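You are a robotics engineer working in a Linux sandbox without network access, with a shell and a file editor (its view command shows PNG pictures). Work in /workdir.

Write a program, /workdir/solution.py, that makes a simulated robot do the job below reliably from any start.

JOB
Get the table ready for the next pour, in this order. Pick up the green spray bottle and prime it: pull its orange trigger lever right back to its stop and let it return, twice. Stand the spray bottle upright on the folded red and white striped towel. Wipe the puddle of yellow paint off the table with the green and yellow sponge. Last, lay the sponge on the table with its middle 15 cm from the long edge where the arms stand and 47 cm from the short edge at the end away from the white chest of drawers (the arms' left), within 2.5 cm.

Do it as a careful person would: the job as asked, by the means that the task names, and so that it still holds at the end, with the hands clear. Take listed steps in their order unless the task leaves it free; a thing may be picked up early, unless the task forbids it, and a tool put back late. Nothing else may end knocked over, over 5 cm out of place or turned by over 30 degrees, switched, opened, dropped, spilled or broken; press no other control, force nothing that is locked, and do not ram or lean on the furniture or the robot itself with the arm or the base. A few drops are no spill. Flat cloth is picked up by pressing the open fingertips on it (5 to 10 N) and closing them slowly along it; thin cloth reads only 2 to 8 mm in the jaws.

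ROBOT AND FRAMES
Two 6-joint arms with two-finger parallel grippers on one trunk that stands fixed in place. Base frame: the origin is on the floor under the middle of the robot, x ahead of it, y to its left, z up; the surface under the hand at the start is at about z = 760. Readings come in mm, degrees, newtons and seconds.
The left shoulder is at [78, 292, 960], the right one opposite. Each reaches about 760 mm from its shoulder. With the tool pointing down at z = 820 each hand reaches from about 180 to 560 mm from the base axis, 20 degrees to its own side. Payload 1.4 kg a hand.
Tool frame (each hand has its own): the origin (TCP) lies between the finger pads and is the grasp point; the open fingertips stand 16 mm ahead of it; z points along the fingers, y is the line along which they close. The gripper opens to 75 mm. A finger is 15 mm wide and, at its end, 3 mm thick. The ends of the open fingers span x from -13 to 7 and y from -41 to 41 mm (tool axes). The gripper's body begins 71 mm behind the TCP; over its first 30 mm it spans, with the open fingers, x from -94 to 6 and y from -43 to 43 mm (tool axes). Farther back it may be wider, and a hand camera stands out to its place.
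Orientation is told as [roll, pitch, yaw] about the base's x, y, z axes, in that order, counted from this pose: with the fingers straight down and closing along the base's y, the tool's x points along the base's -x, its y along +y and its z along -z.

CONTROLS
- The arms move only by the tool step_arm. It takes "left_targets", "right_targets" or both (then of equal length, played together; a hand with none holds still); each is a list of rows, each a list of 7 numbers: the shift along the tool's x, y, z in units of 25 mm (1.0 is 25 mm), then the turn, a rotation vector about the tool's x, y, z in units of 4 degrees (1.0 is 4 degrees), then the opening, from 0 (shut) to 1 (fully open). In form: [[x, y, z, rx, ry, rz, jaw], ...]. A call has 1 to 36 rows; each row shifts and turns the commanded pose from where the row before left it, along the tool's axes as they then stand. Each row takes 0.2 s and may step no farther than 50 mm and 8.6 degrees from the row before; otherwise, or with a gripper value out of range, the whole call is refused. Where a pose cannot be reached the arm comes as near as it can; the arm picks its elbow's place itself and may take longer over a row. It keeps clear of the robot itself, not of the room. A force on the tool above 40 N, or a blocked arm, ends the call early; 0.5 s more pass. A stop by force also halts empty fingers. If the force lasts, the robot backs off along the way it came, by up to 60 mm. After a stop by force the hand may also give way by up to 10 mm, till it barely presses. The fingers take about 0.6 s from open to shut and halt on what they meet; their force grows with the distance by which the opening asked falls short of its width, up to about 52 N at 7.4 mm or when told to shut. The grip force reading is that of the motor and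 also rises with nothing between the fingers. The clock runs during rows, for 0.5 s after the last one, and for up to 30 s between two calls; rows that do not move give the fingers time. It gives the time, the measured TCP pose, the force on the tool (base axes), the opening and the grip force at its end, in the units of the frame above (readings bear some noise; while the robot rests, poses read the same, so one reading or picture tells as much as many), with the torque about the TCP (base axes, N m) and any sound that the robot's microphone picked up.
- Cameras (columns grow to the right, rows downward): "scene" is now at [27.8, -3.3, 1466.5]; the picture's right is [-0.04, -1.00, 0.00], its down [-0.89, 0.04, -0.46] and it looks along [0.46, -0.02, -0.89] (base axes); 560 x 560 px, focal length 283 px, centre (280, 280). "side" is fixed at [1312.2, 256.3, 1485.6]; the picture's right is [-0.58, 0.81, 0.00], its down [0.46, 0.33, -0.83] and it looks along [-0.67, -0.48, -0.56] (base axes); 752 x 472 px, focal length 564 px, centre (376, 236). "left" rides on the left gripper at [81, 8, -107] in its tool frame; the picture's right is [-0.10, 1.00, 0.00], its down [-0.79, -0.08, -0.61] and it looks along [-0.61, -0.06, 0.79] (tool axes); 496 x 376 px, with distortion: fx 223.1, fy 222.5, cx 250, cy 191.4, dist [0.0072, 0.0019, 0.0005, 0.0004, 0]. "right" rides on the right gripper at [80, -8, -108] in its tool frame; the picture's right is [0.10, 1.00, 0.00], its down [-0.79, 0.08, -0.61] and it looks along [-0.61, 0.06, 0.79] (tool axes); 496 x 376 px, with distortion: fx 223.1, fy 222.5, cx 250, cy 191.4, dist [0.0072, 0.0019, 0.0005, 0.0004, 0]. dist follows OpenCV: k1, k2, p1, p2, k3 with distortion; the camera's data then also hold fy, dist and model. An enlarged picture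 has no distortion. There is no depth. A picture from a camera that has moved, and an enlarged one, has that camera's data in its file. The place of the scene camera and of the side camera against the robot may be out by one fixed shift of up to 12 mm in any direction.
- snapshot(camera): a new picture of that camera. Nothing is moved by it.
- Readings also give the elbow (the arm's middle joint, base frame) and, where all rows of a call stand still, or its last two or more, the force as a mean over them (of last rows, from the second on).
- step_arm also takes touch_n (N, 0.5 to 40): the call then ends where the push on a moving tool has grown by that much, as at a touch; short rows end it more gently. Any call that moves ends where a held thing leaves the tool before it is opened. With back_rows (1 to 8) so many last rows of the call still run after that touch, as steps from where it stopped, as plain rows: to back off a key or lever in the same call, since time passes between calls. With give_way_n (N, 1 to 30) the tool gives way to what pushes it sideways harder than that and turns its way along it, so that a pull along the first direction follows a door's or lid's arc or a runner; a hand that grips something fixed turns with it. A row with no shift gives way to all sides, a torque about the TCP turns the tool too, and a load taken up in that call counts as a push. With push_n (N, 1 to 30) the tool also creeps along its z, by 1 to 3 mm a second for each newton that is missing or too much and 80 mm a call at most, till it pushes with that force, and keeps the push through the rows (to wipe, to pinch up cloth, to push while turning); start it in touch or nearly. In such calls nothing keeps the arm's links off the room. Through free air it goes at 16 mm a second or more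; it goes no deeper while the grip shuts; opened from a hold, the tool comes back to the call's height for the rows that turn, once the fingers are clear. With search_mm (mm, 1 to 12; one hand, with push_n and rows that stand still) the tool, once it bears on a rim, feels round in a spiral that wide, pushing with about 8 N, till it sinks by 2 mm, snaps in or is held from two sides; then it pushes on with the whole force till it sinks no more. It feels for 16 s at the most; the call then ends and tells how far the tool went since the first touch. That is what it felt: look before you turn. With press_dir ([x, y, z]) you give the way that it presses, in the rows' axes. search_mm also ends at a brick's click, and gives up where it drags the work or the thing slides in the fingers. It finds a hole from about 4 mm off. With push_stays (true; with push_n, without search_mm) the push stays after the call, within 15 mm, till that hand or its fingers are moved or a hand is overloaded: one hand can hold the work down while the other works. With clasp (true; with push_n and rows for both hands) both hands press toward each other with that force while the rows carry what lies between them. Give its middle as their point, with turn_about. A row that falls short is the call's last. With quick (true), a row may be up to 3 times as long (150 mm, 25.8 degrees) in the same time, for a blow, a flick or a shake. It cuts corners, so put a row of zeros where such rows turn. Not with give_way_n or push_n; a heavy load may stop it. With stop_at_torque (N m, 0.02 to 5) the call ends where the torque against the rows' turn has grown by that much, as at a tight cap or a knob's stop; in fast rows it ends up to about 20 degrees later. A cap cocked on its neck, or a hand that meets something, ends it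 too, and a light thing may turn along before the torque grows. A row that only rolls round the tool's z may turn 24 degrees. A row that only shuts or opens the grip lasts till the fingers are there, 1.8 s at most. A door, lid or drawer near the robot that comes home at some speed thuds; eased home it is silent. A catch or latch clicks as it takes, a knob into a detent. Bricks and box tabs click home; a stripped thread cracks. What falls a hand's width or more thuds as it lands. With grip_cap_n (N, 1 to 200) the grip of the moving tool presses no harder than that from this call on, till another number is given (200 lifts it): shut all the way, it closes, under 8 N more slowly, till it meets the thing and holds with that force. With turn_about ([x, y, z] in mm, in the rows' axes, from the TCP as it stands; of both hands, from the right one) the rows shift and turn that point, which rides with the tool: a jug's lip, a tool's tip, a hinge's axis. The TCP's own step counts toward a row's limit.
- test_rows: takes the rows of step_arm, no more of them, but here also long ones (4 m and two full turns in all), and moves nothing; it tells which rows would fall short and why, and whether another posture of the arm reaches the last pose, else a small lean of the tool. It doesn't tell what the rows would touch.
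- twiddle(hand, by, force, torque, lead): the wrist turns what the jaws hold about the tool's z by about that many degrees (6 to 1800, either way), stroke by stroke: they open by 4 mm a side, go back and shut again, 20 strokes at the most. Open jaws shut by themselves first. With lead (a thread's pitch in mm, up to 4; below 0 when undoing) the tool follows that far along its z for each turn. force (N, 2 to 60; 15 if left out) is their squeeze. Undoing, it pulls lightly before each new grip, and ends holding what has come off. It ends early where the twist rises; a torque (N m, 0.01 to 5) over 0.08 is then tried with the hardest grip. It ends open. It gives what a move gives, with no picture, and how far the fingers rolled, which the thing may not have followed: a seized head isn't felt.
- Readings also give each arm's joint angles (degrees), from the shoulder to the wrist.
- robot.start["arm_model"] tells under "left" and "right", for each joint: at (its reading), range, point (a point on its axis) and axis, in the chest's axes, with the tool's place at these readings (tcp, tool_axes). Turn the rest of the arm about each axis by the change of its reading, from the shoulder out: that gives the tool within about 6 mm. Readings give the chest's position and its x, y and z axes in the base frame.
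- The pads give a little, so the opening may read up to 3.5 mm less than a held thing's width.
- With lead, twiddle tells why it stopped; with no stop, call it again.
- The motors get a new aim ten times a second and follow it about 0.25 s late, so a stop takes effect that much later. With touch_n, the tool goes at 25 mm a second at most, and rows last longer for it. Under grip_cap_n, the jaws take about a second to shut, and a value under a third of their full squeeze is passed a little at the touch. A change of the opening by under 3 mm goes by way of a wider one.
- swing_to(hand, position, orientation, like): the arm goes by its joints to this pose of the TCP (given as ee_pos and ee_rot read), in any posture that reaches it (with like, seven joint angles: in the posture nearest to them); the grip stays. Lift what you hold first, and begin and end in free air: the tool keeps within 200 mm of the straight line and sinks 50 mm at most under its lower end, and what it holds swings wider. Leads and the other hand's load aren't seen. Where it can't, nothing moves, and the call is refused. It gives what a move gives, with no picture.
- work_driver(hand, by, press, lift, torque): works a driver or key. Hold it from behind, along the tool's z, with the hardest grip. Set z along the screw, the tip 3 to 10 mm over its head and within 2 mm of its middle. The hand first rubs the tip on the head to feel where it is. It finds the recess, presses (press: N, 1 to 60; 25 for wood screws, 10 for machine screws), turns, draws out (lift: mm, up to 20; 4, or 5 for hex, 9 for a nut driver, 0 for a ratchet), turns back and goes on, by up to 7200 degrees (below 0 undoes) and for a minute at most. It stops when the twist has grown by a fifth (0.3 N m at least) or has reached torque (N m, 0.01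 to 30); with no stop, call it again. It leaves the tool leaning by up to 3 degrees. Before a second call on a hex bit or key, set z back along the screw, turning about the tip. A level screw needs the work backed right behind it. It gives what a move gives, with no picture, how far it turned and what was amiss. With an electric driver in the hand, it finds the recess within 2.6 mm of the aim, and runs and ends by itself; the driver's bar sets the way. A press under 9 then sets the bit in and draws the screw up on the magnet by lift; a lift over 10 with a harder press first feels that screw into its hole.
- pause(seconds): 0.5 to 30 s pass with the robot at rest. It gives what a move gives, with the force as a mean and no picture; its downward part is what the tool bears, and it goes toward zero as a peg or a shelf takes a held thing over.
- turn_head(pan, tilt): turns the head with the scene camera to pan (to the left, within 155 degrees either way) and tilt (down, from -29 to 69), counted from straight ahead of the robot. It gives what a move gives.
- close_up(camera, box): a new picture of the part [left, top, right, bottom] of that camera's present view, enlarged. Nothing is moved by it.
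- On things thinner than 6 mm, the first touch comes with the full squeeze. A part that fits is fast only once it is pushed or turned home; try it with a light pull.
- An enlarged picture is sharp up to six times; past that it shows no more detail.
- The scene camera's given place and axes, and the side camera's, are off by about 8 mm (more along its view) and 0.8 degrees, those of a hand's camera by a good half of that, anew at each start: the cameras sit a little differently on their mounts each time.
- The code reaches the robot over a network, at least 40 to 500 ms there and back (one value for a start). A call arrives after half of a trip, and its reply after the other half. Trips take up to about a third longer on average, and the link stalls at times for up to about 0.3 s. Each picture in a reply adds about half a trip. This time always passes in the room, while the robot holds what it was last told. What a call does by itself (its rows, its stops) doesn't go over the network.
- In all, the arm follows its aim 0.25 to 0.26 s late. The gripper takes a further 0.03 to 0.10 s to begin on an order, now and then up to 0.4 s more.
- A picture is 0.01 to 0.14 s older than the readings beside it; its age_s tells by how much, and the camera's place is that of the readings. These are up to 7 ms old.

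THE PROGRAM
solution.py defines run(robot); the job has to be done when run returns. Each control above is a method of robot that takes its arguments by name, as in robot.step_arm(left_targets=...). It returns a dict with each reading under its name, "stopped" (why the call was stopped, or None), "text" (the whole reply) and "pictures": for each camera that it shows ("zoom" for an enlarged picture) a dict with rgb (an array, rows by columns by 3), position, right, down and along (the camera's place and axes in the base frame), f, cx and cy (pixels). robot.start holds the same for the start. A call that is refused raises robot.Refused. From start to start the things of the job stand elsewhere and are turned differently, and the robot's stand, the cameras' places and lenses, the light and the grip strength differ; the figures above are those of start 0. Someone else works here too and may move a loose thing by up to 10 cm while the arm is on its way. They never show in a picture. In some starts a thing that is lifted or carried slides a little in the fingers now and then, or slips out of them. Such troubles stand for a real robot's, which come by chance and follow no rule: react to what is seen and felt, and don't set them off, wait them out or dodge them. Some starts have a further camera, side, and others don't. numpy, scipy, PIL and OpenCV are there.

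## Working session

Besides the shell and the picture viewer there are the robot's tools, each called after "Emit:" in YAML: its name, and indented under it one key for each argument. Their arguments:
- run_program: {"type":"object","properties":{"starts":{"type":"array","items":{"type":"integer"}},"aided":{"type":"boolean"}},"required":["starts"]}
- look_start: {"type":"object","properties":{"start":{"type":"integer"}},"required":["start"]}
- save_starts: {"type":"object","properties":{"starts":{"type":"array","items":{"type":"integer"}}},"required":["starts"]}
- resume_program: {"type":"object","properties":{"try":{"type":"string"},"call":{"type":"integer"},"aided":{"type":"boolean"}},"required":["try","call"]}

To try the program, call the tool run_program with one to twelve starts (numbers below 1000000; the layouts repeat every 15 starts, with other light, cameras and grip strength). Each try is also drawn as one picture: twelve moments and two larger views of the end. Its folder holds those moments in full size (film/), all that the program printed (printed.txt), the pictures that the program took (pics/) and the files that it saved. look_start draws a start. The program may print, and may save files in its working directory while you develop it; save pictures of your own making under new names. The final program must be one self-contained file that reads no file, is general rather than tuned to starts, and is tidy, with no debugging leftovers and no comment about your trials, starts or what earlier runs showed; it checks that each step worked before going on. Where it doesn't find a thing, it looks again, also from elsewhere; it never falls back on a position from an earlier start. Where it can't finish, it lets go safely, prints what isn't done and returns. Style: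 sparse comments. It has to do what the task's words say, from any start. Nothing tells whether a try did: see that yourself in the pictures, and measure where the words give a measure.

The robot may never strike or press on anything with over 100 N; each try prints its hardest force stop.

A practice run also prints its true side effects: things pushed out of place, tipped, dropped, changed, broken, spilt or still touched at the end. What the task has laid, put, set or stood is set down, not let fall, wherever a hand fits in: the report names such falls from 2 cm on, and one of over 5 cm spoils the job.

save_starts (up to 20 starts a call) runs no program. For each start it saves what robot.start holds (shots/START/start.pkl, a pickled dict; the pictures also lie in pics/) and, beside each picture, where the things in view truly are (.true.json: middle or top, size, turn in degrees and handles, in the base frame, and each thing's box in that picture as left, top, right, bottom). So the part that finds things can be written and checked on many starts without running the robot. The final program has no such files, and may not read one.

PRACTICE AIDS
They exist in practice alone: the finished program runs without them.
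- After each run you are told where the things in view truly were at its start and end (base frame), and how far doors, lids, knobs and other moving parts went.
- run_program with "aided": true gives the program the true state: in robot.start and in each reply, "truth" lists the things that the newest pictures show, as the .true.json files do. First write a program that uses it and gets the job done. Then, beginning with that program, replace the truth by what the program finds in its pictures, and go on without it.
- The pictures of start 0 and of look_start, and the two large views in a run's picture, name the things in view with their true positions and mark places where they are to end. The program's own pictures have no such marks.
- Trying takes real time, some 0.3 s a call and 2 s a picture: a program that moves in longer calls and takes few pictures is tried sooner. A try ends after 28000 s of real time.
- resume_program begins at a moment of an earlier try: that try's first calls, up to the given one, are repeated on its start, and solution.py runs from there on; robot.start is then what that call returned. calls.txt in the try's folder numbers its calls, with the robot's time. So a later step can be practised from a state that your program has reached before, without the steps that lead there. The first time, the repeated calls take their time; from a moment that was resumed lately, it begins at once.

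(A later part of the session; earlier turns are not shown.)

View /tmp/z24.png

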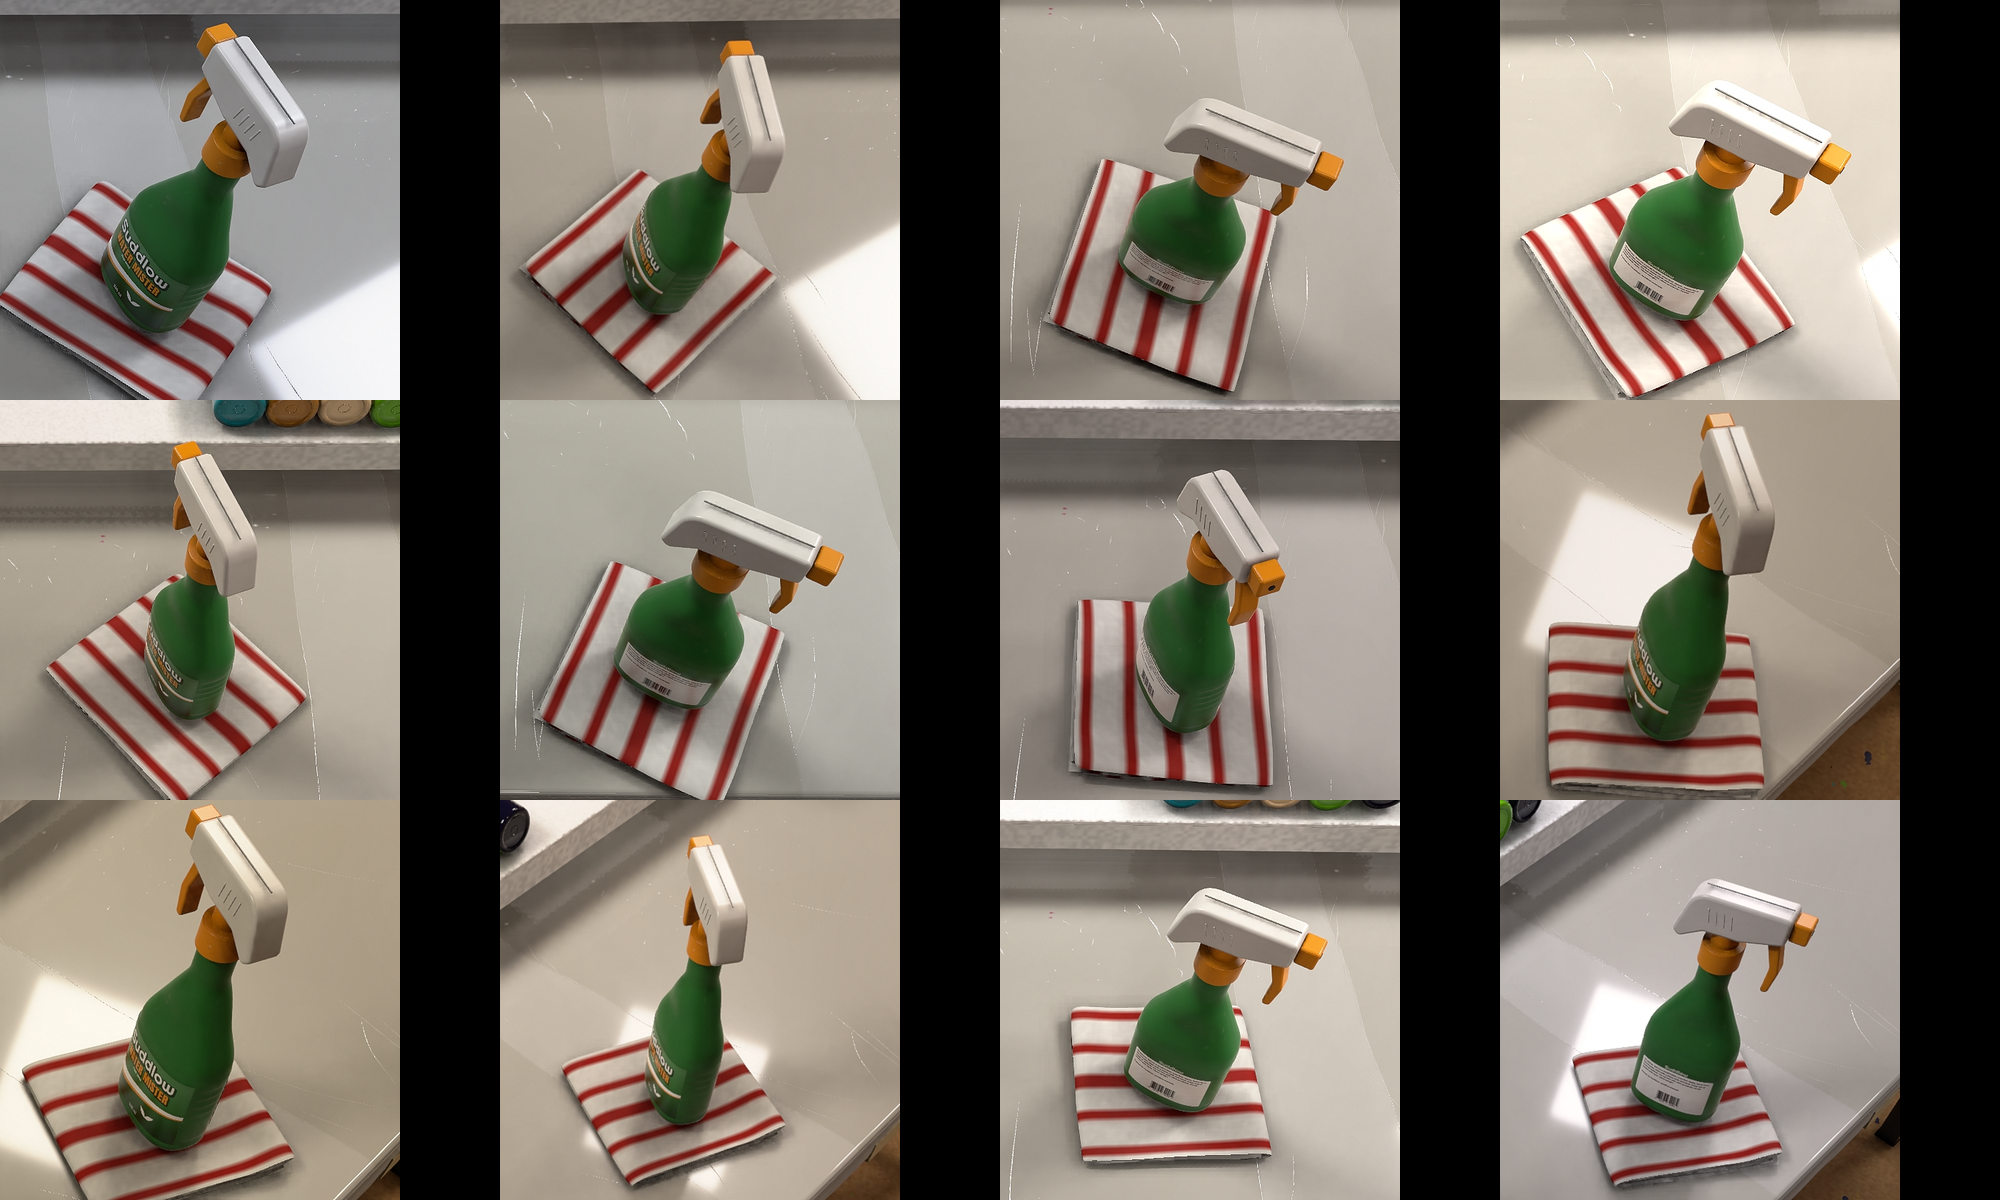

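```bash
cd /workdir; sed -n 1,520p solution.py
```

```text
"""Primes the spray bottle, stands it on the towel, wipes up the paint and lays the sponge in its place.

Lengths are in mm and angles in degrees. A pose is a pair: a position and a rotation matrix.
"""
import contextlib
import math

import cv2
import numpy as np
from scipy.ndimage import gaussian_filter1d, map_coordinates
from scipy.optimize import least_squares
from scipy.spatial import ConvexHull
from scipy.spatial.transform import Rotation as Rot

TABLE_Z = 760.0
TOWEL_Z = TABLE_Z + 17
UP = np.array([0.0, 0.0, 1.0])
PLATE = dict(back=-74.8, front=163.8, half=427.5, z=860.0)  # the robot's own base plate


def unit(v):
    return np.asarray(v, float) / np.linalg.norm(v)


def turn(vec_deg):
    return Rot.from_rotvec(np.radians(vec_deg)).as_matrix()


def heading(deg):
    return np.array([np.cos(np.radians(deg)), np.sin(np.radians(deg)), 0.0])


def azimuth(v):
    return float(np.degrees(np.arctan2(v[1], v[0])))


def wrap(deg, period=360.0):
    return (deg + period / 2) % period - period / 2


class View:
    """A picture with its pinhole camera; the axes' columns are right, down and along."""

    def __init__(self, pic):
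        self.rgb = np.ascontiguousarray(pic['rgb'])
        self.pos = np.array(pic['position'], float)
        self.axes = Rot.from_matrix(np.array([pic['right'], pic['down'], pic['along']], float).T).as_matrix()
        self.f = np.array([pic['f'], pic.get('fy', pic['f'])], float)
        self.c = np.array([pic['cx'], pic['cy']], float)
        if pic.get('dist') is not None:
            K = np.array([[self.f[0], 0, self.c[0] - .5], [0, self.f[1], self.c[1] - .5], [0, 0, 1]])
            self.rgb = cv2.undistort(self.rgb, K, np.array(pic['dist'], float))
        self.size = np.array(self.rgb.shape[1::-1])

    def moved(self, pos, axes):
        other = object.__new__(View)
        other.__dict__.update(self.__dict__, pos=pos, axes=axes)
        return other

    def corrected(self, fix):
        return self.moved(self.pos + self.axes @ fix[:3], self.axes @ turn(fix[3:]))

    def depth(self, P):
        return (np.asarray(P, float) - self.pos) @ self.axes[:, 2]

    def project(self, P):
        d = (np.asarray(P, float) - self.pos) @ self.axes
        return self.c + self.f * d[..., :2] / np.maximum(d[..., 2:], 1.0)

    def rays(self, uv):
        xy = (np.asarray(uv, float) - self.c) / self.f
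        return np.concatenate([xy, np.ones_like(xy[..., :1])], -1) @ self.axes.T

    def on_plane(self, uv, z):
        d = self.rays(uv)
        return self.pos + d * ((z - self.pos[2]) / np.minimum(d[..., 2:], -1e-3))

    def inside(self, uv, border=0):
        return ((uv > border) & (uv < self.size - border)).all(-1)


def sample(img, uv, order=1):
    return map_coordinates(img, [uv[..., 1] - .5, uv[..., 0] - .5], order=order, mode='nearest')


def trace_edge(view, img, a, b, outward, reach, least):
    """Pixels of the straight edge near the line a-b at which img rises outward."""
    P = a + np.linspace(0, 1, 120)[:, None] * (b - a)
    uv = view.project(P)
    keep = view.inside(uv, reach + 3) & (view.depth(P) > 100)
    if keep.sum() < 12:
        return np.zeros((0, 2))
    P, uv = P[keep], uv[keep]
    t = unit(uv[-1] - uv[0])
    n = np.array([-t[1], t[0]])
    n *= np.sign(n @ (view.project(P[0] + outward) - uv[0]))
    offs = np.arange(-reach - 2, reach + 2.01, .25)
    rise = gaussian_filter1d(sample(img, uv[:, None] + offs[:, None] * n), 3, axis=1, order=1) * 4
    vote = np.clip(rise / least, 0, None) ** .5
    rows, s = np.arange(len(uv)), (uv - uv[0]) @ t / np.linalg.norm(uv[-1] - uv[0])
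    ends = np.arange(8, len(offs) - 8, 2)
    cols = np.rint(ends[:, None, None] * (1 - s) + ends[None, :, None] * s).astype(int)
    best = cols.reshape(-1, len(s))[np.minimum(vote, 1 + .2 * vote)[rows, cols].sum(-1).argmax()]
    found = []
    for i, k in zip(rows, best):
        k += rise[i, k - 5:k + 6].argmax() - 5
        lo, mid, hi = rise[i, k - 1:k + 2]
        if mid > least and mid >= max(lo, hi):
            found.append(uv[i] + n * (offs[k] + .125 * (lo - hi) / min(lo - 2 * mid + hi, -1e-6)))
    return np.array(found).reshape(-1, 2)


def off_line(view, uv, a, b):
    """Signed pixel distances of uv from the picture of the line a-b."""
    n = np.cross(a - view.pos, b - view.pos) @ view.axes
    return (view.rays(uv) @ view.axes) @ n / np.linalg.norm(n[:2]) * view.f[0]


def plate_edges():
    back, front, half, z = (PLATE[k] for k in ('back', 'front', 'half', 'z'))
    c = np.array([[back, half, z], [back, -half, z], [front, -half, z], [front, half, z]])
    return [(c[i], c[(i + 1) % 4], heading(180 + 90 * i)) for i in range(4)]


def robust_fit(misfit, x, spread, scales):
    """Least squares about the prior x +- spread, with outliers weighted down step by step."""
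    x0, weight = np.array(x, float), 1.0
    for scale in scales:
        x = least_squares(lambda y: np.r_[misfit(y) * weight / .5, (y - x0) / spread], x, x_scale=spread).x
        weight = 1 / np.sqrt(1 + (misfit(x) / scale) ** 2)
    return x


def calibrate(view, prior=np.zeros(6), spread=(7, 7, 11, .6, .6, .6)):
    """The head camera's pose error, from the outline of the robot's own base plate."""
    edges, spread = plate_edges(), np.array(spread, float)
    warm = view.rgb.astype('f4') @ np.array([1.3, .4, -.7], 'f4')
    plain = view.rgb.astype('f4') @ np.array([.6, .4, 0], 'f4')
    fix = prior
    for img, reach, which in ((warm, 15, (0, 1, 3)), (warm, 5, range(4)), (plain, 2, range(4))):
        marks = {k: trace_edge(view.corrected(fix), img, *edges[k], reach, 5.0) for k in which}

        def misfit(x):
            return np.concatenate([off_line(view.corrected(x), uv, *edges[k][:2]) for k, uv in marks.items()])

        fix = robust_fit(misfit, prior, spread, (2, 1, .5, .3, .3))
    return fix


def ramp(x, lo, hi):
    return np.clip((x - lo) / (hi - lo), 0, 1)


def colours(view):
    """How much each pixel looks green, orange or yellow, from 0 to 1."""
    r, g, b = cv2.split(cv2.GaussianBlur(view.rgb.astype('f4'), (0, 0), .6))
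    strength = (r - b) / (r + 15)
    hue = (g - b) / np.maximum(r - b, 1)
    return {'green': ramp((g - np.maximum(r, b)) / (g + 15), .08, .18),
            'orange': ramp(strength, .42, .56) * ramp(hue, .17, .27) * ramp(hue, .76, .68),
            'yellow': ramp(strength, .25, .42) * ramp(hue, .64, .72) * ramp(hue, 1.35, 1.2)}


class Shape:
    """Convex parts, each with its colour and its corner points."""

    def __init__(self, parts):
        self.parts = [(colour, np.array(V, float), np.unique(ConvexHull(V).equations.round(4), axis=0))
                      for colour, V in parts]
        self.corners = np.vstack([V for _, V, _ in self.parts])

    def first_hits(self, eye, P):
        """For each part, how far along the rays from the eye to P (1 at P) it is entered."""
        hits = []
        for _, _, planes in self.parts:
            rate, height = (P - eye) @ planes[:, :3].T, -(planes[:, :3] @ eye + planes[:, 3])
            t = height / np.where(abs(rate) < 1e-9, 1e-9, rate)
            near, far = np.where(rate < 0, t, 0).max(1), np.where(rate >= 0, t, np.inf).min(1)
            hits.append(np.where(near <= far, near, np.inf))
        return np.array(hits)

    def outline(self, view, pose, spacing=3.0):
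        """Points on the visible borders of the coloured parts, with their outward normals in the picture."""
        o, R = pose
        own = view.moved((view.pos - o) @ R, R.T @ view.axes)
        points, normals, index = [], [], []
        for i, (colour, V, _) in enumerate(self.parts):
            if colour is None or own.depth(V).min() < 15:
                continue
            loop = V[cv2.convexHull(own.project(V).astype('f4'), returnPoints=False)[:, 0]]
            loop = np.vstack([loop, loop[:1]])
            uv = own.project(loop)
            run = np.r_[0, np.cumsum(np.linalg.norm(np.diff(uv, axis=0), axis=1))]
            pitch = max(2.0, spacing * own.f[0] / own.depth(V).mean())
            at = np.arange(pitch / 2, run[-1], pitch)
            k = np.searchsorted(run, at) - 1
            t = (uv[k + 1] - uv[k]) / (run[k + 1] - run[k])[:, None]
            points.append(loop[k] + (loop[k + 1] - loop[k]) * ((at - run[k]) / (run[k + 1] - run[k]))[:, None])
            normals.append(np.c_[t[:, 1], -t[:, 0]])
            index.append(np.full(len(k), i))
        if not points:
            return np.zeros((0, 3)), np.zeros((0, 2)), np.array([])
        P, N, index = np.vstack(points), np.vstack(normals), np.concatenate(index)
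        names = np.array([str(colour) for colour, _, _ in self.parts] + ['air'])
        side = N @ own.axes[:, :2].T * 1.2

        def seen(Q):
            hits = self.first_hits(own.pos, Q)
            return np.where(np.isinf(hits.min(0)), -1, hits.argmin(0))

        keep = (seen(P - side) == index) & (names[seen(P + side)] != names[index]) & own.inside(own.project(P), 3)
        return P[keep], N[keep], names[index[keep]]

    def draw(self, view, pose):
        """A picture of part numbers, counted from 1."""
        o, R = pose
        canvas = np.zeros(view.size[::-1], 'u1')
        placed = [o + V @ R.T for _, V, _ in self.parts]
        for i in np.argsort([-np.linalg.norm(V.mean(0) - view.pos) for V in placed]):
            hull = cv2.convexHull(np.clip(view.project(placed[i]) * 8 - 4, -1e5, 1e5).astype('i4'))
            cv2.fillConvexPoly(canvas, hull, int(i) + 1, shift=3)
        return canvas


class Thing(Shape):
    """A shape that is picked up."""

    def __init__(self, name, parts, stances, middle, radius, balls, squeeze, widths, weight, centre):
        super().__init__(parts)
        self.name, self.stances, self.middle, self.radius = name, stances, middle, radius
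        self.balls = np.array(balls, float)
        self.squeeze, self.widths, self.weight, self.centre = squeeze, widths, weight, centre


def find_borders(view, maps, uv, N, names, reach):
    """For outline points, how many pixels along the normal their colour ends, and how clearly."""
    offs = np.arange(-reach - 4, reach + 4.01, .5)
    where = uv[:, None] + offs[:, None] * N[:, None]
    member = np.zeros(where.shape[:2])
    for name in set(names):
        member[names == name] = sample(maps[name], where[names == name])
    drop = -gaussian_filter1d(member, 3, axis=1, order=1, mode='nearest') * 7.5
    k = (drop * np.exp(-.5 * (offs / reach) ** 2) * (abs(offs) <= reach)).argmax(1)
    clear = drop[np.arange(len(k)), k] * view.inside(where[np.arange(len(k)), k], 3)
    channels = [sample(channel, where) for channel in cv2.split(view.rgb.astype('f4'))]
    slope = sum(gaussian_filter1d(channel, 1.2, axis=1, order=1) ** 2 for channel in channels)
    weight = (slope * np.exp(-.5 * ((offs - offs[k][:, None]) / 1.3) ** 2)) ** 2 + 1e-12
    return (weight * offs).sum(1) / weight.sum(1), clear


def nudged(pose, x, pivot):
    o, R = pose
    spin = turn(x[3:])
    return pivot + spin @ (o - pivot) + x[:3], spin @ R


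def fit_pose(shape, view, pose, spread, reaches, pivot=None, guess=None, maps=None):
    """Fits the pose to the picture about a prior; also gives the share of the outline that agrees."""
    maps = colours(view) if maps is None else maps
    pivot = pose[0] if pivot is None else pivot
    spread, x = np.array(spread, float), np.zeros(6) if guess is None else np.array(guess, float)
    share = 0.0
    for reach in reaches:
        now = nudged(pose, x, pivot)
        P, N, names = shape.outline(view, now)
        if len(P) < 12:
            return now, 0.0
        uv = view.project(now[0] + P @ now[1].T)
        off, clear = find_borders(view, maps, uv, N, names, reach)
        good = clear > .4

        def misfit(y):
            o, R = nudged(pose, y, pivot)
            return ((view.project(o + P @ R.T) - uv) * N).sum(1) - off

        for scale in (reach / 2, reach / 4, reach / 5):
            r = misfit(x)
            J = np.array([misfit(x + d) - r for d in np.eye(6) * .01]).T / .01
            w = good / (1 + (r / scale) ** 2) / max(1.0, reach / 4) ** 2
            x = x - np.linalg.solve(J.T * w @ J + np.diag(spread ** -2), J.T * w @ r + x / spread ** 2)
        slack_px = np.maximum(1.2, 1.2 * view.f[0] / view.depth(now[0] + P @ now[1].T))
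        share = float((good & (abs(misfit(x)) < slack_px)).mean())
    return nudged(pose, x, pivot), share


def ring(z, a, b, power=2.0, n=28):
    t = np.linspace(0, 2 * np.pi, n, endpoint=False)
    c, s = (np.sign(w) * abs(w) ** (2 / power) for w in (np.cos(t), np.sin(t)))
    return np.c_[a * c, b * s, np.full(n, z)]


def slab(profile, half):
    return [(x, y, z) for x, z in profile for y in (-half, half)]


SIDE = {'left': 1.0, 'right': -1.0}
SAME = (np.zeros(3), np.eye(3))
DOWN = np.diag([-1.0, 1.0, -1.0])
AHEAD = np.array([[0, 0, 1.0], [0, 1, 0], [-1, 0, 0]])
JOINT_LO = np.array([-148, -88, 25, -88, 2, -118.0])
JOINT_HI = np.array([173, 118, 175, 88, 178, 118.0])
STIFFNESS = np.array([40, 80, 80, 13, 8, 6.0])  # N m per radian
FRICTION = np.array([.2, .42, .42, .35, .28, .28])  # degrees by which a joint trails
# balls (x, y, z, radius) that cover the hand behind its fingertips, in tool axes
HAND_BALLS = np.array([(81, 0, -107, 26), (35, 0, -110, 20), (-44, 30, -90, 48), (-44, -30, -90, 48),
                       (-44, 0, -140, 45), (-35, 48, -45, 24), (-35, -48, -45, 24)], float)


def cos_sin(deg):
    return math.cos(math.radians(deg)), math.sin(math.radians(deg))


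def rx(deg):
    c, s = cos_sin(deg)
    return np.array([[1, 0, 0], [0, c, -s], [0, s, c]])


def ry(deg):
    c, s = cos_sin(deg)
    return np.array([[c, 0, s], [0, 1, 0], [-s, 0, c]])


def rz(deg):
    c, s = cos_sin(deg)
    return np.array([[c, -s, 0], [s, c, 0], [0, 0, 1]])


def rotvec(R):
    return np.degrees(Rot.from_matrix(R).as_rotvec())


def tool(az, tilt):
    """Tool axes with the fingers swung from straight down by tilt toward az, closing level."""
    return rz(az) @ ry(-tilt) @ DOWN


def joints_for(hand, p, R):
    s = SIDE[hand]
    w = p - 166.3 * R[:, 2] - 44 * R[:, 0] - [60, 300 * s, 960]
    az = azimuth(w)
    M = rz(-az) @ R @ AHEAD.T
    pitch = np.degrees(np.arctan2(-M[2, 0], M[0, 0]))
    yaw = np.degrees(np.arcsin(np.clip(M[1, 0], -1, 1)))
    X = (ry(pitch) @ rz(yaw)).T @ M
    u = np.hypot(w[0], w[1]) - 20 - 74 * np.cos(np.radians(pitch))
    v = w[2] + 74 * np.sin(np.radians(pitch))
    d, upper, fore = np.hypot(u, v), 264.0, np.hypot(245, 60)
    if not 30 < d < upper + fore - 1:
        return None
    shoulder = np.degrees(np.arctan2(u, v) - np.arccos((upper ** 2 + d * d - fore ** 2) / (2 * upper * d)))
    elbow = 180 - np.degrees(np.arccos((upper ** 2 + fore ** 2 - d * d) / (2 * upper * fore)) - np.arctan2(60, 245))
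    roll = np.degrees(np.arctan2(X[2, 1], X[1, 1]))
    return np.array([-s * az, shoulder, elbow, pitch - shoulder - elbow + 90, 90 + s * yaw, -s * roll])


def skeleton(hand, q):
    """The places of the shoulder, elbow, two wrist joints and TCP, and the tool's axes."""
    s = SIDE[hand]
    R = rz(-s * q[0])
    points = [np.array([60, 300 * s, 960.0]) + 20 * R[:, 0]]
    for bend, link in ((q[1], (0, 0, 264)), (q[2] - 90, (245, 0, 60)), (q[3], (74, 0, 0))):
        R = R @ ry(bend)
        points.append(points[-1] + R @ link)
    R = R @ rz(s * (q[4] - 90)) @ rx(-s * q[5])
    return points + [points[-1] + R @ [166.3, 0, -44]], R @ AHEAD


def pose_at(hand, q):
    points, R = skeleton(hand, q)
    return points[-1], R


def slack(hand, p, R):
    """Degrees left to the nearest joint limit at this pose; negative out of reach."""
    q = joints_for(hand, p, R)
    return -99.0 if q is None else min((q - JOINT_LO).min(), (JOINT_HI - q).min())


def arm_balls(hand, q):
    (_, elbow, wrist, neck, p), R = skeleton(hand, q)
    links = [np.r_[elbow + k * (wrist - elbow), 48] for k in (0, .25, .5, .75, 1)] + [np.r_[neck, 48]]
    return np.vstack([links, np.c_[p + HAND_BALLS[:, :3] @ R.T, HAND_BALLS[:, 3]]])


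def give(hand, q, force, point):
    """Degrees by which the soft joints yield to a force on a point of the tool."""
    def work(angles):
        p, R = pose_at(hand, angles)
        return (p + R @ point) @ force / 1000

    torque = np.array([work(q + d) - work(q - d) for d in np.eye(6) * .01]) / np.radians(.02)
    return np.degrees(torque / STIFFNESS)


def compose(a, b):
    return a[0] + a[1] @ b[0], a[1] @ b[1]


def inverse(a):
    return -a[0] @ a[1], a[1].T


def backed(pose, mm):
    return pose[0] - mm * pose[1][:, 2], pose[1]


def raised(pose, mm):
    return pose[0] + mm * UP, pose[1]


def apart(a, b):
    """Distance in mm and angle in degrees between two poses."""
    return np.linalg.norm(a[0] - b[0]), np.linalg.norm(rotvec(a[1].T @ b[1]))


def eased(count):
    t = np.arange(1, count + 1) / count
    return t * t * (3 - 2 * t)


class Trouble(Exception):
    """A step did not work as meant."""


class Arm:
    """One arm. Its aim leads the wanted joint angles by what load and friction take away."""

    def __init__(self, robot, hand):
        self.robot, self.hand = robot, hand
        self.jaw, self.gape = 1.0, 1.0  # the opening asked for, and the widest that the grasp at hand allows
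        self.load, self.load_at = np.zeros(3), np.zeros(3)
        self.offset = SAME  # the true tool pose, seen from the one that is read
        self.thing, self.hold, self.grasp_point = None, None, None
        self.read(robot.start)
        self.rest_here()
        self.fix, self.fix_share = calibrate_hand(View(robot.start['pictures'][hand]), *self.reading)

    @property
    def pose(self):
        return compose(self.reading, self.offset)

    @property
    def target(self):
        return compose(pose_at(self.hand, self.want), self.offset)

    @property
    def carried(self):
        return compose(self.pose, self.hold)

    @property
    def holds(self):
        return self.opening > self.thing.widths[0] and self.squeeze > 3

    def view(self):
        view = View(self.robot.snapshot(camera=self.hand)['pictures'][self.hand])
        if self.fix_share < .85 and self.opening > 74:
            self.fix, self.fix_share = max((self.fix, self.fix_share), calibrate_hand(view, *self.reading),
                                           key=lambda fit: fit[1])
        view = view.corrected(self.fix)
        return view.moved(*compose(self.pose, compose(inverse(self.reading), (view.pos, view.axes))))

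    def learn_offset(self, believed, true):
        """Takes the difference between two poses of one thing for the hand's own error."""
        self.offset = compose(inverse(self.reading), compose(true, compose(inverse(believed), self.pose)))

    def read(self, reply):
        h = self.hand
        self.reading = (np.array(reply[h + '_ee_pos'], float),
                        Rot.from_euler('xyz', reply[h + '_ee_rot'], degrees=True).as_matrix() @ DOWN)
        self.q = np.delete(np.array(reply[h + '_joint angles'], float), 2)
        self.opening, self.squeeze = reply[h + '_opening'], reply[h + '_grasp_force']

    def rest_here(self):
        self.want, self.aim, self.lead, self.trim = self.q, self.q, np.zeros(6), np.zeros(6)

    def joints(self, pose):
        """Joint angles for the pose, with the fingers nodding a little if it is just out of reach."""
        p, R = compose(pose, inverse(self.offset))
        for nod in sorted(np.arange(-9, 9.1, .5), key=abs):
            if slack(self.hand, p, R @ ry(nod)) > 2:
                return joints_for(self.hand, p, R @ ry(nod))
        raise Trouble(f'the {self.hand} hand cannot reach {p.round()}')

    def play(self, path, load=None, jaw=None, **options):
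        """Follows a list of joint angles, while the expected load goes over to a new one."""
        before, after = self.load, self.load if load is None else np.array(load, float)
        self.jaw = self.jaw if jaw is None else jaw
        p, R = pose_at(self.hand, self.aim)
        rows = []
        for q, share in zip(path, eased(len(path))):
            self.load = before + share * (after - before)
            self.lead = np.clip(self.lead + 4 * (q - self.want), -FRICTION, FRICTION)
            aim = q + self.lead + self.trim - give(self.hand, q, self.load, self.load_at)
            distance, angle = apart((p, R), pose_at(self.hand, aim))
            for k in np.linspace(0, 1, int(max(distance / 42, angle / 7.5)) + 2)[1:]:
                p1, R1 = pose_at(self.hand, self.aim + k * (aim - self.aim))
                rows.append([*((p1 - p) @ R / 25).tolist(), *(rotvec(R.T @ R1) / 4).tolist(), float(self.jaw)])
                p, R = p1, R1
            self.want, self.aim = q, aim
        for first in range(0, len(rows), 36):
            reply = self.robot.step_arm(**{self.hand + '_targets': rows[first:first + 36]}, **options)
            self.read(reply)
            if reply['stopped']:
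                self.rest_here()
                raise Trouble(f"the {self.hand} arm was stopped: {reply['stopped']}")

    def line(self, pose, step):
        p, R = self.target
        w = rotvec(R.T @ pose[1])
        count = int(1.5 * max(np.linalg.norm(pose[0] - p), 5 * np.linalg.norm(w)) / step) + 2
        return [self.joints((p + k * (pose[0] - p), R @ turn(k * w))) for k in eased(count)]

    def move(self, pose, step=25.0, load=None):
        self.play(self.line(pose, step), load)

    def sweep(self, q, step=7.0):
        self.trim = np.zeros(6)
        self.play([self.want + k * (q - self.want) for k in eased(int(1.5 * abs(q - self.want).max() / step) + 2)])

    def settle(self, within=2.0, tries=4):
```

```bash
cd /workdir; sed -n 520,1010p solution.py
```

```text
    def settle(self, within=2.0, tries=4):
        """Leads the aim on until the joints have come to the wanted pose."""
        for _ in range(tries):
            distance, angle = apart(self.pose, self.target)
            if distance < within and angle < 1.2:
                return
            error = np.clip(self.want - joints_for(self.hand, *self.reading), -3, 3)
            error[abs(error) < .06] = 0
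            self.trim += np.where(error * self.lead > 0, .9, .4) * error
            self.lead = np.where(error == 0, self.lead, np.sign(error) * FRICTION)
            self.play([self.want] * 2)

    def swing(self, q):
        """A short move to absolute joint angles, after which the aim is known for sure."""
        aim = q - give(self.hand, q, self.load, self.load_at)
        p, R = pose_at(self.hand, aim)
        self.read(self.robot.swing_to(hand=self.hand, position=p.tolist(), like=np.insert(aim, 2, 0).tolist(),
                                      orientation=Rot.from_matrix(R @ DOWN).as_euler('xyz', degrees=True).tolist()))
        self.rest_here()
        self.want, self.aim = q, aim

    def regain_aim(self):
        with contextlib.suppress(self.robot.Refused):
            self.swing(np.clip(self.q, JOINT_LO + 3, JOINT_HI - 3))

    def grip(self, jaw, rows=4, **options):
        self.play([self.want] * rows, jaw=jaw, **options)

    def set_gape(self, gape):
        self.gape = gape
        if self.jaw != gape:
            self.grip(gape)


def tube(z0, z1, r):
    return np.vstack([ring(z0, r, r, n=16), ring(z1, r, r, n=16)])


def pad(z0, z1):
    t = np.radians(np.arange(11.25, 360, 22.5))
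    xy = np.c_[np.sign(np.cos(t)) * 38.8 + 8.2 * np.cos(t), np.sign(np.sin(t)) * 24 + 8.2 * np.sin(t)]
    return [(x, y, z) for x, y in xy for z in (z0, z1)]


def bottle_parts(pull=0.0):
    """Origin under the neck, x toward the nozzle; pull is the trigger's angle."""
    pivot = np.array([35.5, 0, 203])

    def lever(profile):
        return pivot + (slab(profile, 6.6) - pivot) @ ry(pull).T

    body = [ring(0, 36.2, 21.3, 2.6), ring(5, 40.2, 25.3, 2.6), ring(80, 40.2, 25.3, 2.6),
            ring(100, 31.7, 20.5, 2.6), ring(128, 17.3, 16.1, 2.3), ring(137, 13.1, 13.1)]
    return [('green', np.vstack(body)),
            ('green', tube(135, 162, 13.1)),
            ('orange', tube(162, 180, 16.2)),
            ('orange', tube(180, 192, 10.4)),
            (None, slab([(-20, 191), (10, 191), (44.2, 200), (44.2, 225), (-20, 225)], 12.5)),
            (None, slab([(-20, 191), (-34, 186), (-39, 189), (-28, 221), (-20, 225)], 12.5)),
            ('orange', slab([(44.2, 205.7), (57, 205.7), (57, 220.2), (44.2, 220.2)], 7.6)),
            ('orange', lever([(38.4, 203), (30.1, 203), (46, 175.2), (39.7, 175.2)])),
            ('orange', lever([(46, 175.2), (39.7, 175.2), (43.3, 156), (38, 156)]))]


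def finger_parts():
    end = np.array([(5.8, 37.5, 16), (-6, 37.5, 16), (5.8, 39.9, 16), (-6, 39.9, 16), (-12, 37.5, 0), (6, 37.5, 0),
                    (6, 43, 0), (-30.4, 37.5, -16), (6, 37.5, -16), (6, 45.9, -16)])
    root = np.array([(-30.4, 37.5, -15), (6, 37.5, -15), (6, 45.9, -15), (-71, 36, -35), (6, 36, -35), (6, 66, -35)])
    return [(colour, V * [1, side, 1]) for colour, V in (('dark', end), (None, root)) for side in (1, -1)]


BOTTLE = Thing('bottle', bottle_parts(),
               stances=[(np.zeros(3), np.eye(3)), (25.5 * UP, rx(90)), (25.5 * UP, rx(-90))],
               middle=112 * UP, radius=125,
               balls=[(0, 0, 40, 42), (0, 0, 95, 36), (0, 0, 150, 20), (35, 0, 190, 35), (-15, 0, 207, 28)],
               squeeze=200, widths=(20, 36), weight=5.7, centre=70 * UP)
SPONGE = Thing('sponge', [('green', pad(11, 16)), ('yellow', pad(-13, 11))],
               stances=[(16 * UP, np.eye(3)), (16 * UP, rx(180)), (33 * UP, rx(90))],
               middle=np.zeros(3), radius=62,
               balls=[(x, y, 0, 22) for x in (-30, 0, 30) for y in (-15, 15)],
               squeeze=12, widths=(15, 66), weight=.2, centre=np.zeros(3))
FINGERS = Shape(finger_parts())


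def middle(shape, pose):
    return pose[0] + pose[1] @ shape.middle


def calibrate_hand(view, p, R):
    """A hand camera's mounting error, from its own open fingers; also how well they fitted."""
    img = cv2.GaussianBlur(view.rgb.astype('f4'), (0, 0), .7)
    uv = view.project(p + np.array([[-15, y, z] for y in (-45, 45) for z in (-25, -20, -15)]) @ R.T).astype(int)
    d = img - np.median(img[uv[:, 1], uv[:, 0]], 0)
    maps = {'dark': ramp(np.maximum(d.mean(-1), 0) + 1.5 * np.ptp(d, axis=-1), 45, 25)}

    def fitted(shift):
        guess = np.r_[view.axes @ shift, 0, 0, 0]
        return fit_pose(FINGERS, view, (p, R), (6, 6, 6, .01, .01, .01), (14, 8, 5, 3), view.pos, guess, maps)

    shifts = [(x, y, z) for x in (-7, 0, 7) for y in (-7, 0, 7) for z in (-18, -9, 0, 9, 18)]
    (o, _), share = max(map(fitted, shifts), key=lambda fit: fit[1])
    return np.r_[(p - o) @ view.axes, 0, 0, 0], share


def in_work_area(P):
    return (P[..., 0] > 130) & (np.hypot(P[..., 0], P[..., 1]) < 860) & (abs(P[..., 1]) < 560)


def window(view, P, radius_mm, mm_per_px):
    """The part of the picture round P, resampled to a given scale, as a view of its own."""
    k = view.depth(P) / view.f[0] / mm_per_px
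    side = int(2 * radius_mm / mm_per_px)
    part = view.moved(view.pos, view.axes)
    origin = view.project(P) * k - side / 2
    M = np.array([[k, 0, (k - 1) / 2 - origin[0]], [0, k, (k - 1) / 2 - origin[1]]])
    source = cv2.GaussianBlur(view.rgb, (0, 0), .35 / k) if k < .8 else view.rgb
    part.rgb = cv2.warpAffine(source, M, (side, side), flags=cv2.INTER_LINEAR)
    part.f, part.c, part.size = view.f * k, view.c * k - origin, np.array([side, side])
    return part


def best_slide(shape, view, maps, pose, roam):
    """How well the thing's colours can be laid on the picture, and by what shift in pixels."""
    wide = view.moved(view.pos, view.axes)
    wide.c, wide.size = view.c + roam, view.size + 2 * roam
    drawn, score = shape.draw(wide, pose), np.zeros((2 * roam + 1,) * 2)
    for name, weight in (('green', 1.0), ('orange', .5), ('yellow', .4)):
        mask = np.array([0] + [colour == name for colour, _, _ in shape.parts], 'f4')[drawn]
        if mask.sum() > 4:
            halo = cv2.dilate(mask, np.ones((7, 7), 'u1')) - mask
            pattern = mask / mask.sum() - .8 * halo / (halo.sum() + 1)
            score += weight * cv2.matchTemplate(pattern, maps[name], cv2.TM_CCORR)
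    return score.max(), roam - np.array(np.unravel_index(score.argmax(), score.shape))[::-1]


def match_near(shape, view, P, poses, roam):
    """Of the poses, each free to slide on the table by roam, the one that best matches the picture."""
    part = window(view, P, shape.radius * 1.3 + roam / 2, 2.5)
    maps = colours(part)
    (score, slide), pose = max(((best_slide(shape, part, maps, pose, int(roam / 2.5)), pose) for pose in poses),
                               key=lambda match: match[0][0])
    centre = middle(shape, pose)
    return score, (pose[0] + part.on_plane(part.project(centre) + slide, centre[2]) - centre, pose[1])


def follow(shape, view, pose, pivot, spread):
    """The pose of a thing that is expected within a spread (mm, degrees); also how well it fits."""
    maps, depth = colours(view), view.depth(pivot)
    roam = int(2.5 * max(spread[:3]) * view.f[0] / depth) + 4
    slide = best_slide(shape, view, maps, pose, roam)[1] * depth / view.f
    fits = [fit_pose(shape, view, pose, spread, (14, 10, 7, 5, 4, 3), pivot, guess, maps)
            for guess in (None, np.r_[view.axes[:, :2] @ slide, 0, 0, 0])]
    return max(fits, key=lambda fit: fit[1])


def resting_poses(shape, view, uv, floor, step):
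    poses = []
    for lift, R0 in shape.stances:
        for yaw in range(0, 360, step):
            R = rz(yaw) @ R0
            poses.append((view.on_plane(uv, floor + (lift + R @ shape.middle)[2]) - R @ shape.middle, R))
    return poses


def candidates(shape, view):
    """Likely resting poses of the thing in a wide view, the best first."""
    maps = colours(view)
    mask = maps['green'] > .5
    if shape is SPONGE:
        mask |= maps['yellow'] > .5
    count, _, stats, centres = cv2.connectedComponentsWithStats(mask.astype('u1'))
    found = []
    for i in range(1, count):
        P = view.on_plane(centres[i], TABLE_Z + 30)
        if in_work_area(P) and 500 < stats[i, 4] * (view.depth(P) / view.f[0]) ** 2 < 30000:
            found.append(match_near(shape, view, P, resting_poses(shape, view, centres[i], TABLE_Z, 20), 80))
    return [pose for score, pose in sorted(found, key=lambda f: -f[0]) if score > .3]


def fit_resting(shape, view, pose, floor):
    """The exact pose of a resting thing in a close view."""
    P = middle(shape, pose)
    _, pose = match_near(shape, view, P, resting_poses(shape, view, view.project(P), floor, 12), 30)
    tilt = .05 if abs(pose[1][2, 2]) > .9 and floor == TABLE_Z else 2
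    return fit_pose(shape, view, pose, (15, 15, .5, tilt, tilt, 15), (16, 12, 8, 5, 4), middle(shape, pose))


def lever_angle(view, pose):
    orange = colours(view)['orange']

    def overlap(angle):
        lever = Shape(bottle_parts(angle)).draw(view, pose) == len(BOTTLE.parts)
        return orange[lever].mean() if lever.any() else 0

    return max(range(-4, 27, 2), key=overlap)


def top_view(view, img, z, mm_per_px, x_range, y_range):
    X, Y = np.meshgrid(np.arange(*x_range, mm_per_px), np.arange(*y_range, mm_per_px))
    P = np.stack([X, Y, np.full(X.shape, z)], -1)
    uv = view.project(P)
    return P, sample(img, uv) * view.inside(uv, 1)


def balanced(view):
    """The picture in floats, scaled so that the table top reads 1, 1, 1."""
    img = view.rgb.astype('f4')
    flat = img[::3, ::3].reshape(-1, 3)
    plain = flat[(np.ptp(flat, axis=1) < .3 * flat.max(1)) & (flat.max(1) < 245)]
    return img / np.median(plain[plain.sum(1) >= np.percentile(plain.sum(1), 75)], 0)


def red_stripes(view):
    """A map of the table's places, and which of them show the towel's red."""
    r, g, b = cv2.split(balanced(view))
    red = ramp((r - g) / (r + .1), .06, .2) * (abs(g - b) < .4 * (r - g)) * (r > .35)
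    P, red = top_view(view, red, (TABLE_Z + TOWEL_Z) / 2, 2.0, (100, 900), (-650, 650))
    return P, (red > .4) & in_work_area(P)


def towel_patch(view):
    """The middle of the patch of red stripes, how much of a whole towel it makes, and its points."""
    P, red = red_stripes(view)
    joined = cv2.morphologyEx(red.astype('u1'), cv2.MORPH_CLOSE, np.ones((19, 19), 'u1'))
    count, labels = cv2.connectedComponents(joined)
    best = (None, 0.0, None)
    for patch in (labels == i for i in range(1, count)):
        points = P[patch & red]
        if len(points) > 100 and .12 < red[patch].mean() < .7:
            centre, sides, _ = cv2.minAreaRect(points[:, :2].astype('f4'))
            if max(sides) < 200 and min(sides) / 150 > best[1]:
                best = (np.r_[centre, TOWEL_Z], min(sides) / 150, points)
    return best


def yellow_tinge(view):
    """Which pixels of a close view of the table are even a little more yellow than the rest."""
    r, g, b = cv2.split(cv2.GaussianBlur(view.rgb.astype('f4'), (0, 0), 1.5))
    level = (r + g) / 2
    tinge = (level - b) / (level + 15)
    return ramp(tinge - np.median(tinge), .07, .11) * (level > .6 * np.median(level))


def paint_marks(view, yellow, near, radius, hidden):
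    """Yellow blobs on the table round a place, largest first, as points 1.5 mm apart."""
    for shape, pose in hidden:
        grow = 2 * int(5 * view.f[0] / view.depth(pose[0])) + 3
        yellow[cv2.dilate(shape.draw(view, pose), np.ones((grow, grow), 'u1')) > 0] = 0
    span = np.array([-radius, radius])
    P, seen = top_view(view, yellow, TABLE_Z + 1, 1.5, near[0] + span, near[1] + span)
    count, labels = cv2.connectedComponents(((seen > .5) & in_work_area(P)).astype('u1'))
    return sorted((P[labels == i] for i in range(1, count)), key=len, reverse=True)


def find_table(views):
    """The table's near left corner and the heading of its near long edge (to the right), or None."""
    masks = []
    for view in views:
        img = balanced(view)
        level = img.mean(-1)
        like = ((np.ptp(img, axis=-1) < .07 * level) & (level > .62)) | (level > 1.15)
        masks.append(like.astype('f4'))

    def edge_score(base, along, inward, offsets):
        P = base + offsets[:, None, None] * inward + along[None]
        total = 0
        for view, mask in zip(views, masks):
            def table(depths):
                uv = view.project(P[None] + np.array(depths)[:, None, None, None] * inward)
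                return np.where(view.inside(uv, 2), sample(mask, uv, 0), np.nan)
            total = np.fmax(total, table((5, 20, 45, 80)).min(0) * (1 - table((-8, -20, -40)).max(0)))
        return total.sum(1)

    base, best = TABLE_Z * UP, (0, None, None)
    for yaw in np.arange(-160, -19, 1.5):
        offsets = np.arange(20, 460, 6.0)
        score = edge_score(base, np.arange(-700, 1200, 25.0)[:, None] * heading(yaw), heading(yaw + 90), offsets)
        best = max(best, (score.max(), yaw, offsets[score.argmax()]), key=lambda b: b[0])
    support, yaw, offset = best
    if support < 10:
        return None
    base = base + offset * heading(yaw + 90)
    offsets = np.arange(-1100, 0, 4.0)
    score = edge_score(base, np.arange(10, 720, 10.0)[:, None] * heading(yaw + 90), heading(yaw), offsets)
    return refine_table(views, base + offsets[score.argmax()] * heading(yaw), yaw) if score.max() >= 10 else None


def behind_plate(view, P):
    Q = view.on_plane(view.project(P), PLATE['z'])
    return (Q[..., 0] < PLATE['front'] + 5) & (abs(Q[..., 1]) < PLATE['half'] + 5)


def refine_table(views, corner, yaw):
    """Fits the corner to the places where the top's brightness first drops, going outward."""
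    across, rims = np.arange(32, -30, -1.0), []
    for along, inward, length in ((yaw, yaw + 90, 1500), (yaw + 90, yaw, 600)):
        P = corner + np.arange(20, length, 8.0)[:, None, None] * heading(along) + across[:, None] * heading(inward)
        rim = []
        for view in views:
            level = sample(balanced(view).mean(-1), view.project(P))
            top = np.median(level[:, :10], axis=1)
            k = (level < .89 * top[:, None]).argmax(1)
            found = P[np.arange(len(k)), k]
            in_sight = view.inside(view.project(P), 2).all(1) & ~behind_plate(view, found - 8 * heading(inward))
            rim.append(found[(top > .55) & (k > 10) & in_sight])
        rims.append(np.vstack(rim))

    def misfit(x):
        at = np.r_[x[:2], TABLE_Z]
        return np.r_[(rims[0] - at) @ heading(x[2] + 90), (rims[1] - at) @ heading(x[2])]

    x = robust_fit(misfit, np.r_[corner[:2], yaw], np.array([10, 10, 1.0]), (8, 4, 2, 2))
    return np.r_[x[:2], TABLE_Z], x[2]


PARKED = np.array([-10, -15, 85, 50, 90, 0.0])
HEAD_GRIP = np.array([3, 0, 204.0])  # grasp points, each in its thing's frame
TRIGGER_GRIP = np.array([13.5, 0, 157.0])
SPONGE_GRIP = np.array([0, 0, 8.0])
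LOW, PRIMING_HEIGHT = 15.0, 35.0  # the bottle's base over the ground
HOP = 30.0  # so short a move that it cannot drag over a bottle that has slipped down
SPONGE_Z = TABLE_Z + 16
WIPE_FORCE = 4.5
FREE_DEPTH, CLUTTER_Z = 400.0, 895.0  # the canvas and the paints take up the back of the table
GOAL_IN, GOAL_ALONG = 150.0, 470.0
RIM = 8.0  # allowance for the table's end reaching beyond its visible outline
WIDE_LOOKS = (0, 35, -30)


def balls_of(shape, pose):
    return np.c_[pose[0] + shape.balls[:, :3] @ pose[1].T, shape.balls[:, 3]]


def gap(a, b):
    return (np.linalg.norm(a[:, None, :3] - b[None, :, :3], axis=-1) - a[:, 3:] - b[:, 3]).min()


def lean(pose):
    return np.degrees(np.arccos(np.clip(pose[1][2, 2], -1, 1)))


def upright(xy, z, yaw):
    return np.array([xy[0], xy[1], z], float), rz(yaw)


def yaw_of(pose):
    return azimuth(pose[1][:, 0])


def flat_distance(a, b):
    return np.linalg.norm((a - b)[..., :2], axis=-1)


def off_segment(P, a, b):
    d = b - a
    return np.linalg.norm(P - a - d * np.clip((P - a) @ d / (d @ d + 1e-9), 0, 1)[..., None], axis=-1)


def tipped_up(pose, spin, shares):
    """Poses on the way of a lying bottle that is tipped up about the edge of its base, and spun."""
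    hinge, axis = pose[0] - 25 * UP, unit(np.cross(pose[1][:, 2], UP))
    turns = [rz(spin * k * k) @ turn(axis * lean(pose) * k) for k in shares]
    return [(hinge + R @ (pose[0] - hinge), R @ pose[1]) for R in turns]


def trigger_grasps(side):
    """Round neck and trigger: level, and pointing a little upward, which keeps clear of the holding hand."""
    return [(TRIGGER_GRIP - 7 * heading(side), tool(side, tilt)) for tilt in (89, 95)]


def spots_between_arms():
    return [np.array([x, y, TABLE_Z]) for x in range(300, 551, 25) for y in range(-100, 101, 25)]


class Head:
    """The head camera, calibrated anew for each way it looks."""

    def __init__(self, robot):
        self.robot, self.pan, self.fixes, self.wide = robot, None, {}, None

    def look(self, pan=0):
        if pan != self.pan:
            self.robot.turn_head(pan=pan, tilt=62)
            self.pan = pan
        view = View(self.robot.snapshot(camera='scene')['pictures']['scene'])
        if pan not in self.fixes:
            prior = (self.fixes[0], (7, 7, 7, .05, .05, .05)) if self.fixes else ()
            self.fixes[pan] = calibrate(view, *prior)
        self.wide = view.corrected(self.fixes[pan])
        return self.wide

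    def zoom(self, P, radius):
        half = int(max(47, radius * self.wide.f[0] / self.wide.depth(P)))
        u, v = np.clip(self.wide.project(P), half, self.wide.size - half).astype(int).tolist()
        reply = self.robot.close_up(camera='scene', box=[u - half, v - half, u + half, v + half])
        return View(reply['pictures']['zoom']).corrected(self.fixes[self.pan])


class Job:
    def __init__(self, robot):
        self.robot, self.head = robot, Head(robot)
        self.left, self.right = Arm(robot, 'left'), Arm(robot, 'right')
        self.places, self.table, self.towel, self.towel_outline, self.paint = {}, None, None, None, None
        self.pulls, self.sponge_yaw = 0, None

    # Room and routes

    def on_table(self, P):
        """Distances of P from the table's left edge and from its near edge."""
        corner, yaw = self.table
        return (P - corner) @ heading(yaw), (P - corner) @ heading(yaw + 90)

    def table_point(self, along, inward):
        corner, yaw = self.table
        return corner + along * heading(yaw) + inward * heading(yaw + 90)

    def off_towel(self, P):
        """How far P lies outside the patch of red stripes; negative inside."""
        return -cv2.pointPolygonTest(self.towel_outline, P[:2].tolist(), True)

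    def clearance(self, balls, others=()):
        P, r = balls[:, :3], balls[:, 3]
        past_plate = np.hypot(np.maximum(P[:, 0] - PLATE['front'], 0), np.maximum(P[:, 2] - PLATE['z'], 0))
        gaps = [P[:, 2] - TABLE_Z - r, past_plate - r]
        if self.table:
            before_clutter = np.maximum(FREE_DEPTH - self.on_table(P)[1], 0)
            gaps.append(np.hypot(before_clutter, np.maximum(P[:, 2] - CLUTTER_Z, 0)) - r)
        return min([np.min(gaps)] + [gap(balls, other) for other in others])

    def obstacles(self, arm, but=None):
        other = self.left if arm is self.right else self.right
        things = [balls_of(shape, pose) for shape, pose in self.places.items() if shape is not but]
        return [arm_balls(other.hand, other.q)] + things

    def ease(self, arm, poses, others=()):
        """How freely the arm takes all these poses: the least of joint slack (degrees) and room (half mm)."""
        poses = [compose(pose, inverse(arm.offset)) for pose in poses]
        least = min(slack(arm.hand, *pose) for pose in poses)
        if least > 0:
            room = min(self.clearance(arm_balls(arm.hand, joints_for(arm.hand, *pose)), others) for pose in poses)
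            least = min(least, room / 2)
        return least

    def best_yaw(self, arm, hold, points, near, others=(), enough=20):
        """The heading, close to near, with which the arm can freely have a thing at all the points."""
        def ease(yaw):
            poses = [compose((P, rz(yaw)), inverse(hold)) for P in points]
            return self.ease(arm, poses + [raised(poses[0], 25), backed(poses[-1], 90)], others)

        yaw = max(near + np.arange(-180, 180, 10), key=lambda yaw: min(ease(yaw), enough) - abs(yaw - near) / 30)
        return yaw, ease(yaw)

    def travel(self, arm, q):
        """Takes the empty hand to these joint angles by a way that keeps clear of things."""
        others = self.obstacles(arm)

        def room(at):
            p, R = pose_at(arm.hand, at)
            tips = np.array([np.r_[p + R @ [0, y, 5], 12] for y in (-40, 40)])
            return self.clearance(np.vstack([arm_balls(arm.hand, at), tips]), others)

        def detours(at):
            pose = pose_at(arm.hand, at)
            poses = [raised(backed(pose, back), up) for back, up in ((0, 70), (60, 0), (50, 70), (0, 140), (60, 140))]
            return [[]] + [[joints_for(arm.hand, *via)] for via in poses if slack(arm.hand, *via) > 0]

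        def worth(stops):
            least = min(room(a + k * (b - a)) for a, b in zip(stops, stops[1:]) for k in np.linspace(0, 1, 14))
            return min(least, 35) - 3 * len(stops)

        way = max(([arm.want] + a + b + [q] for a in detours(arm.want) for b in detours(q)), key=worth)
        for stop in way[1:]:
            arm.sweep(stop)

    def park(self, arm):
        if abs(arm.want - PARKED).max() > 2:
            self.travel(arm, PARKED + 1)
            arm.swing(PARKED)
        arm.offset = SAME
        arm.set_gape(1.0)

    # Looking

    def find(self, shape):
        for pan in WIDE_LOOKS:
            for guess in candidates(shape, self.head.look(pan))[:3]:
                view = self.head.zoom(middle(shape, guess), shape.radius + 15)
                floors = (TABLE_Z, TOWEL_Z) if self.off_towel(middle(shape, guess)) < shape.radius else (TABLE_Z,)
                pose, share = max((fit_resting(shape, view, guess, floor) for floor in floors), key=lambda fit: fit[1])
                if share > .55:
                    self.places[shape] = pose
```

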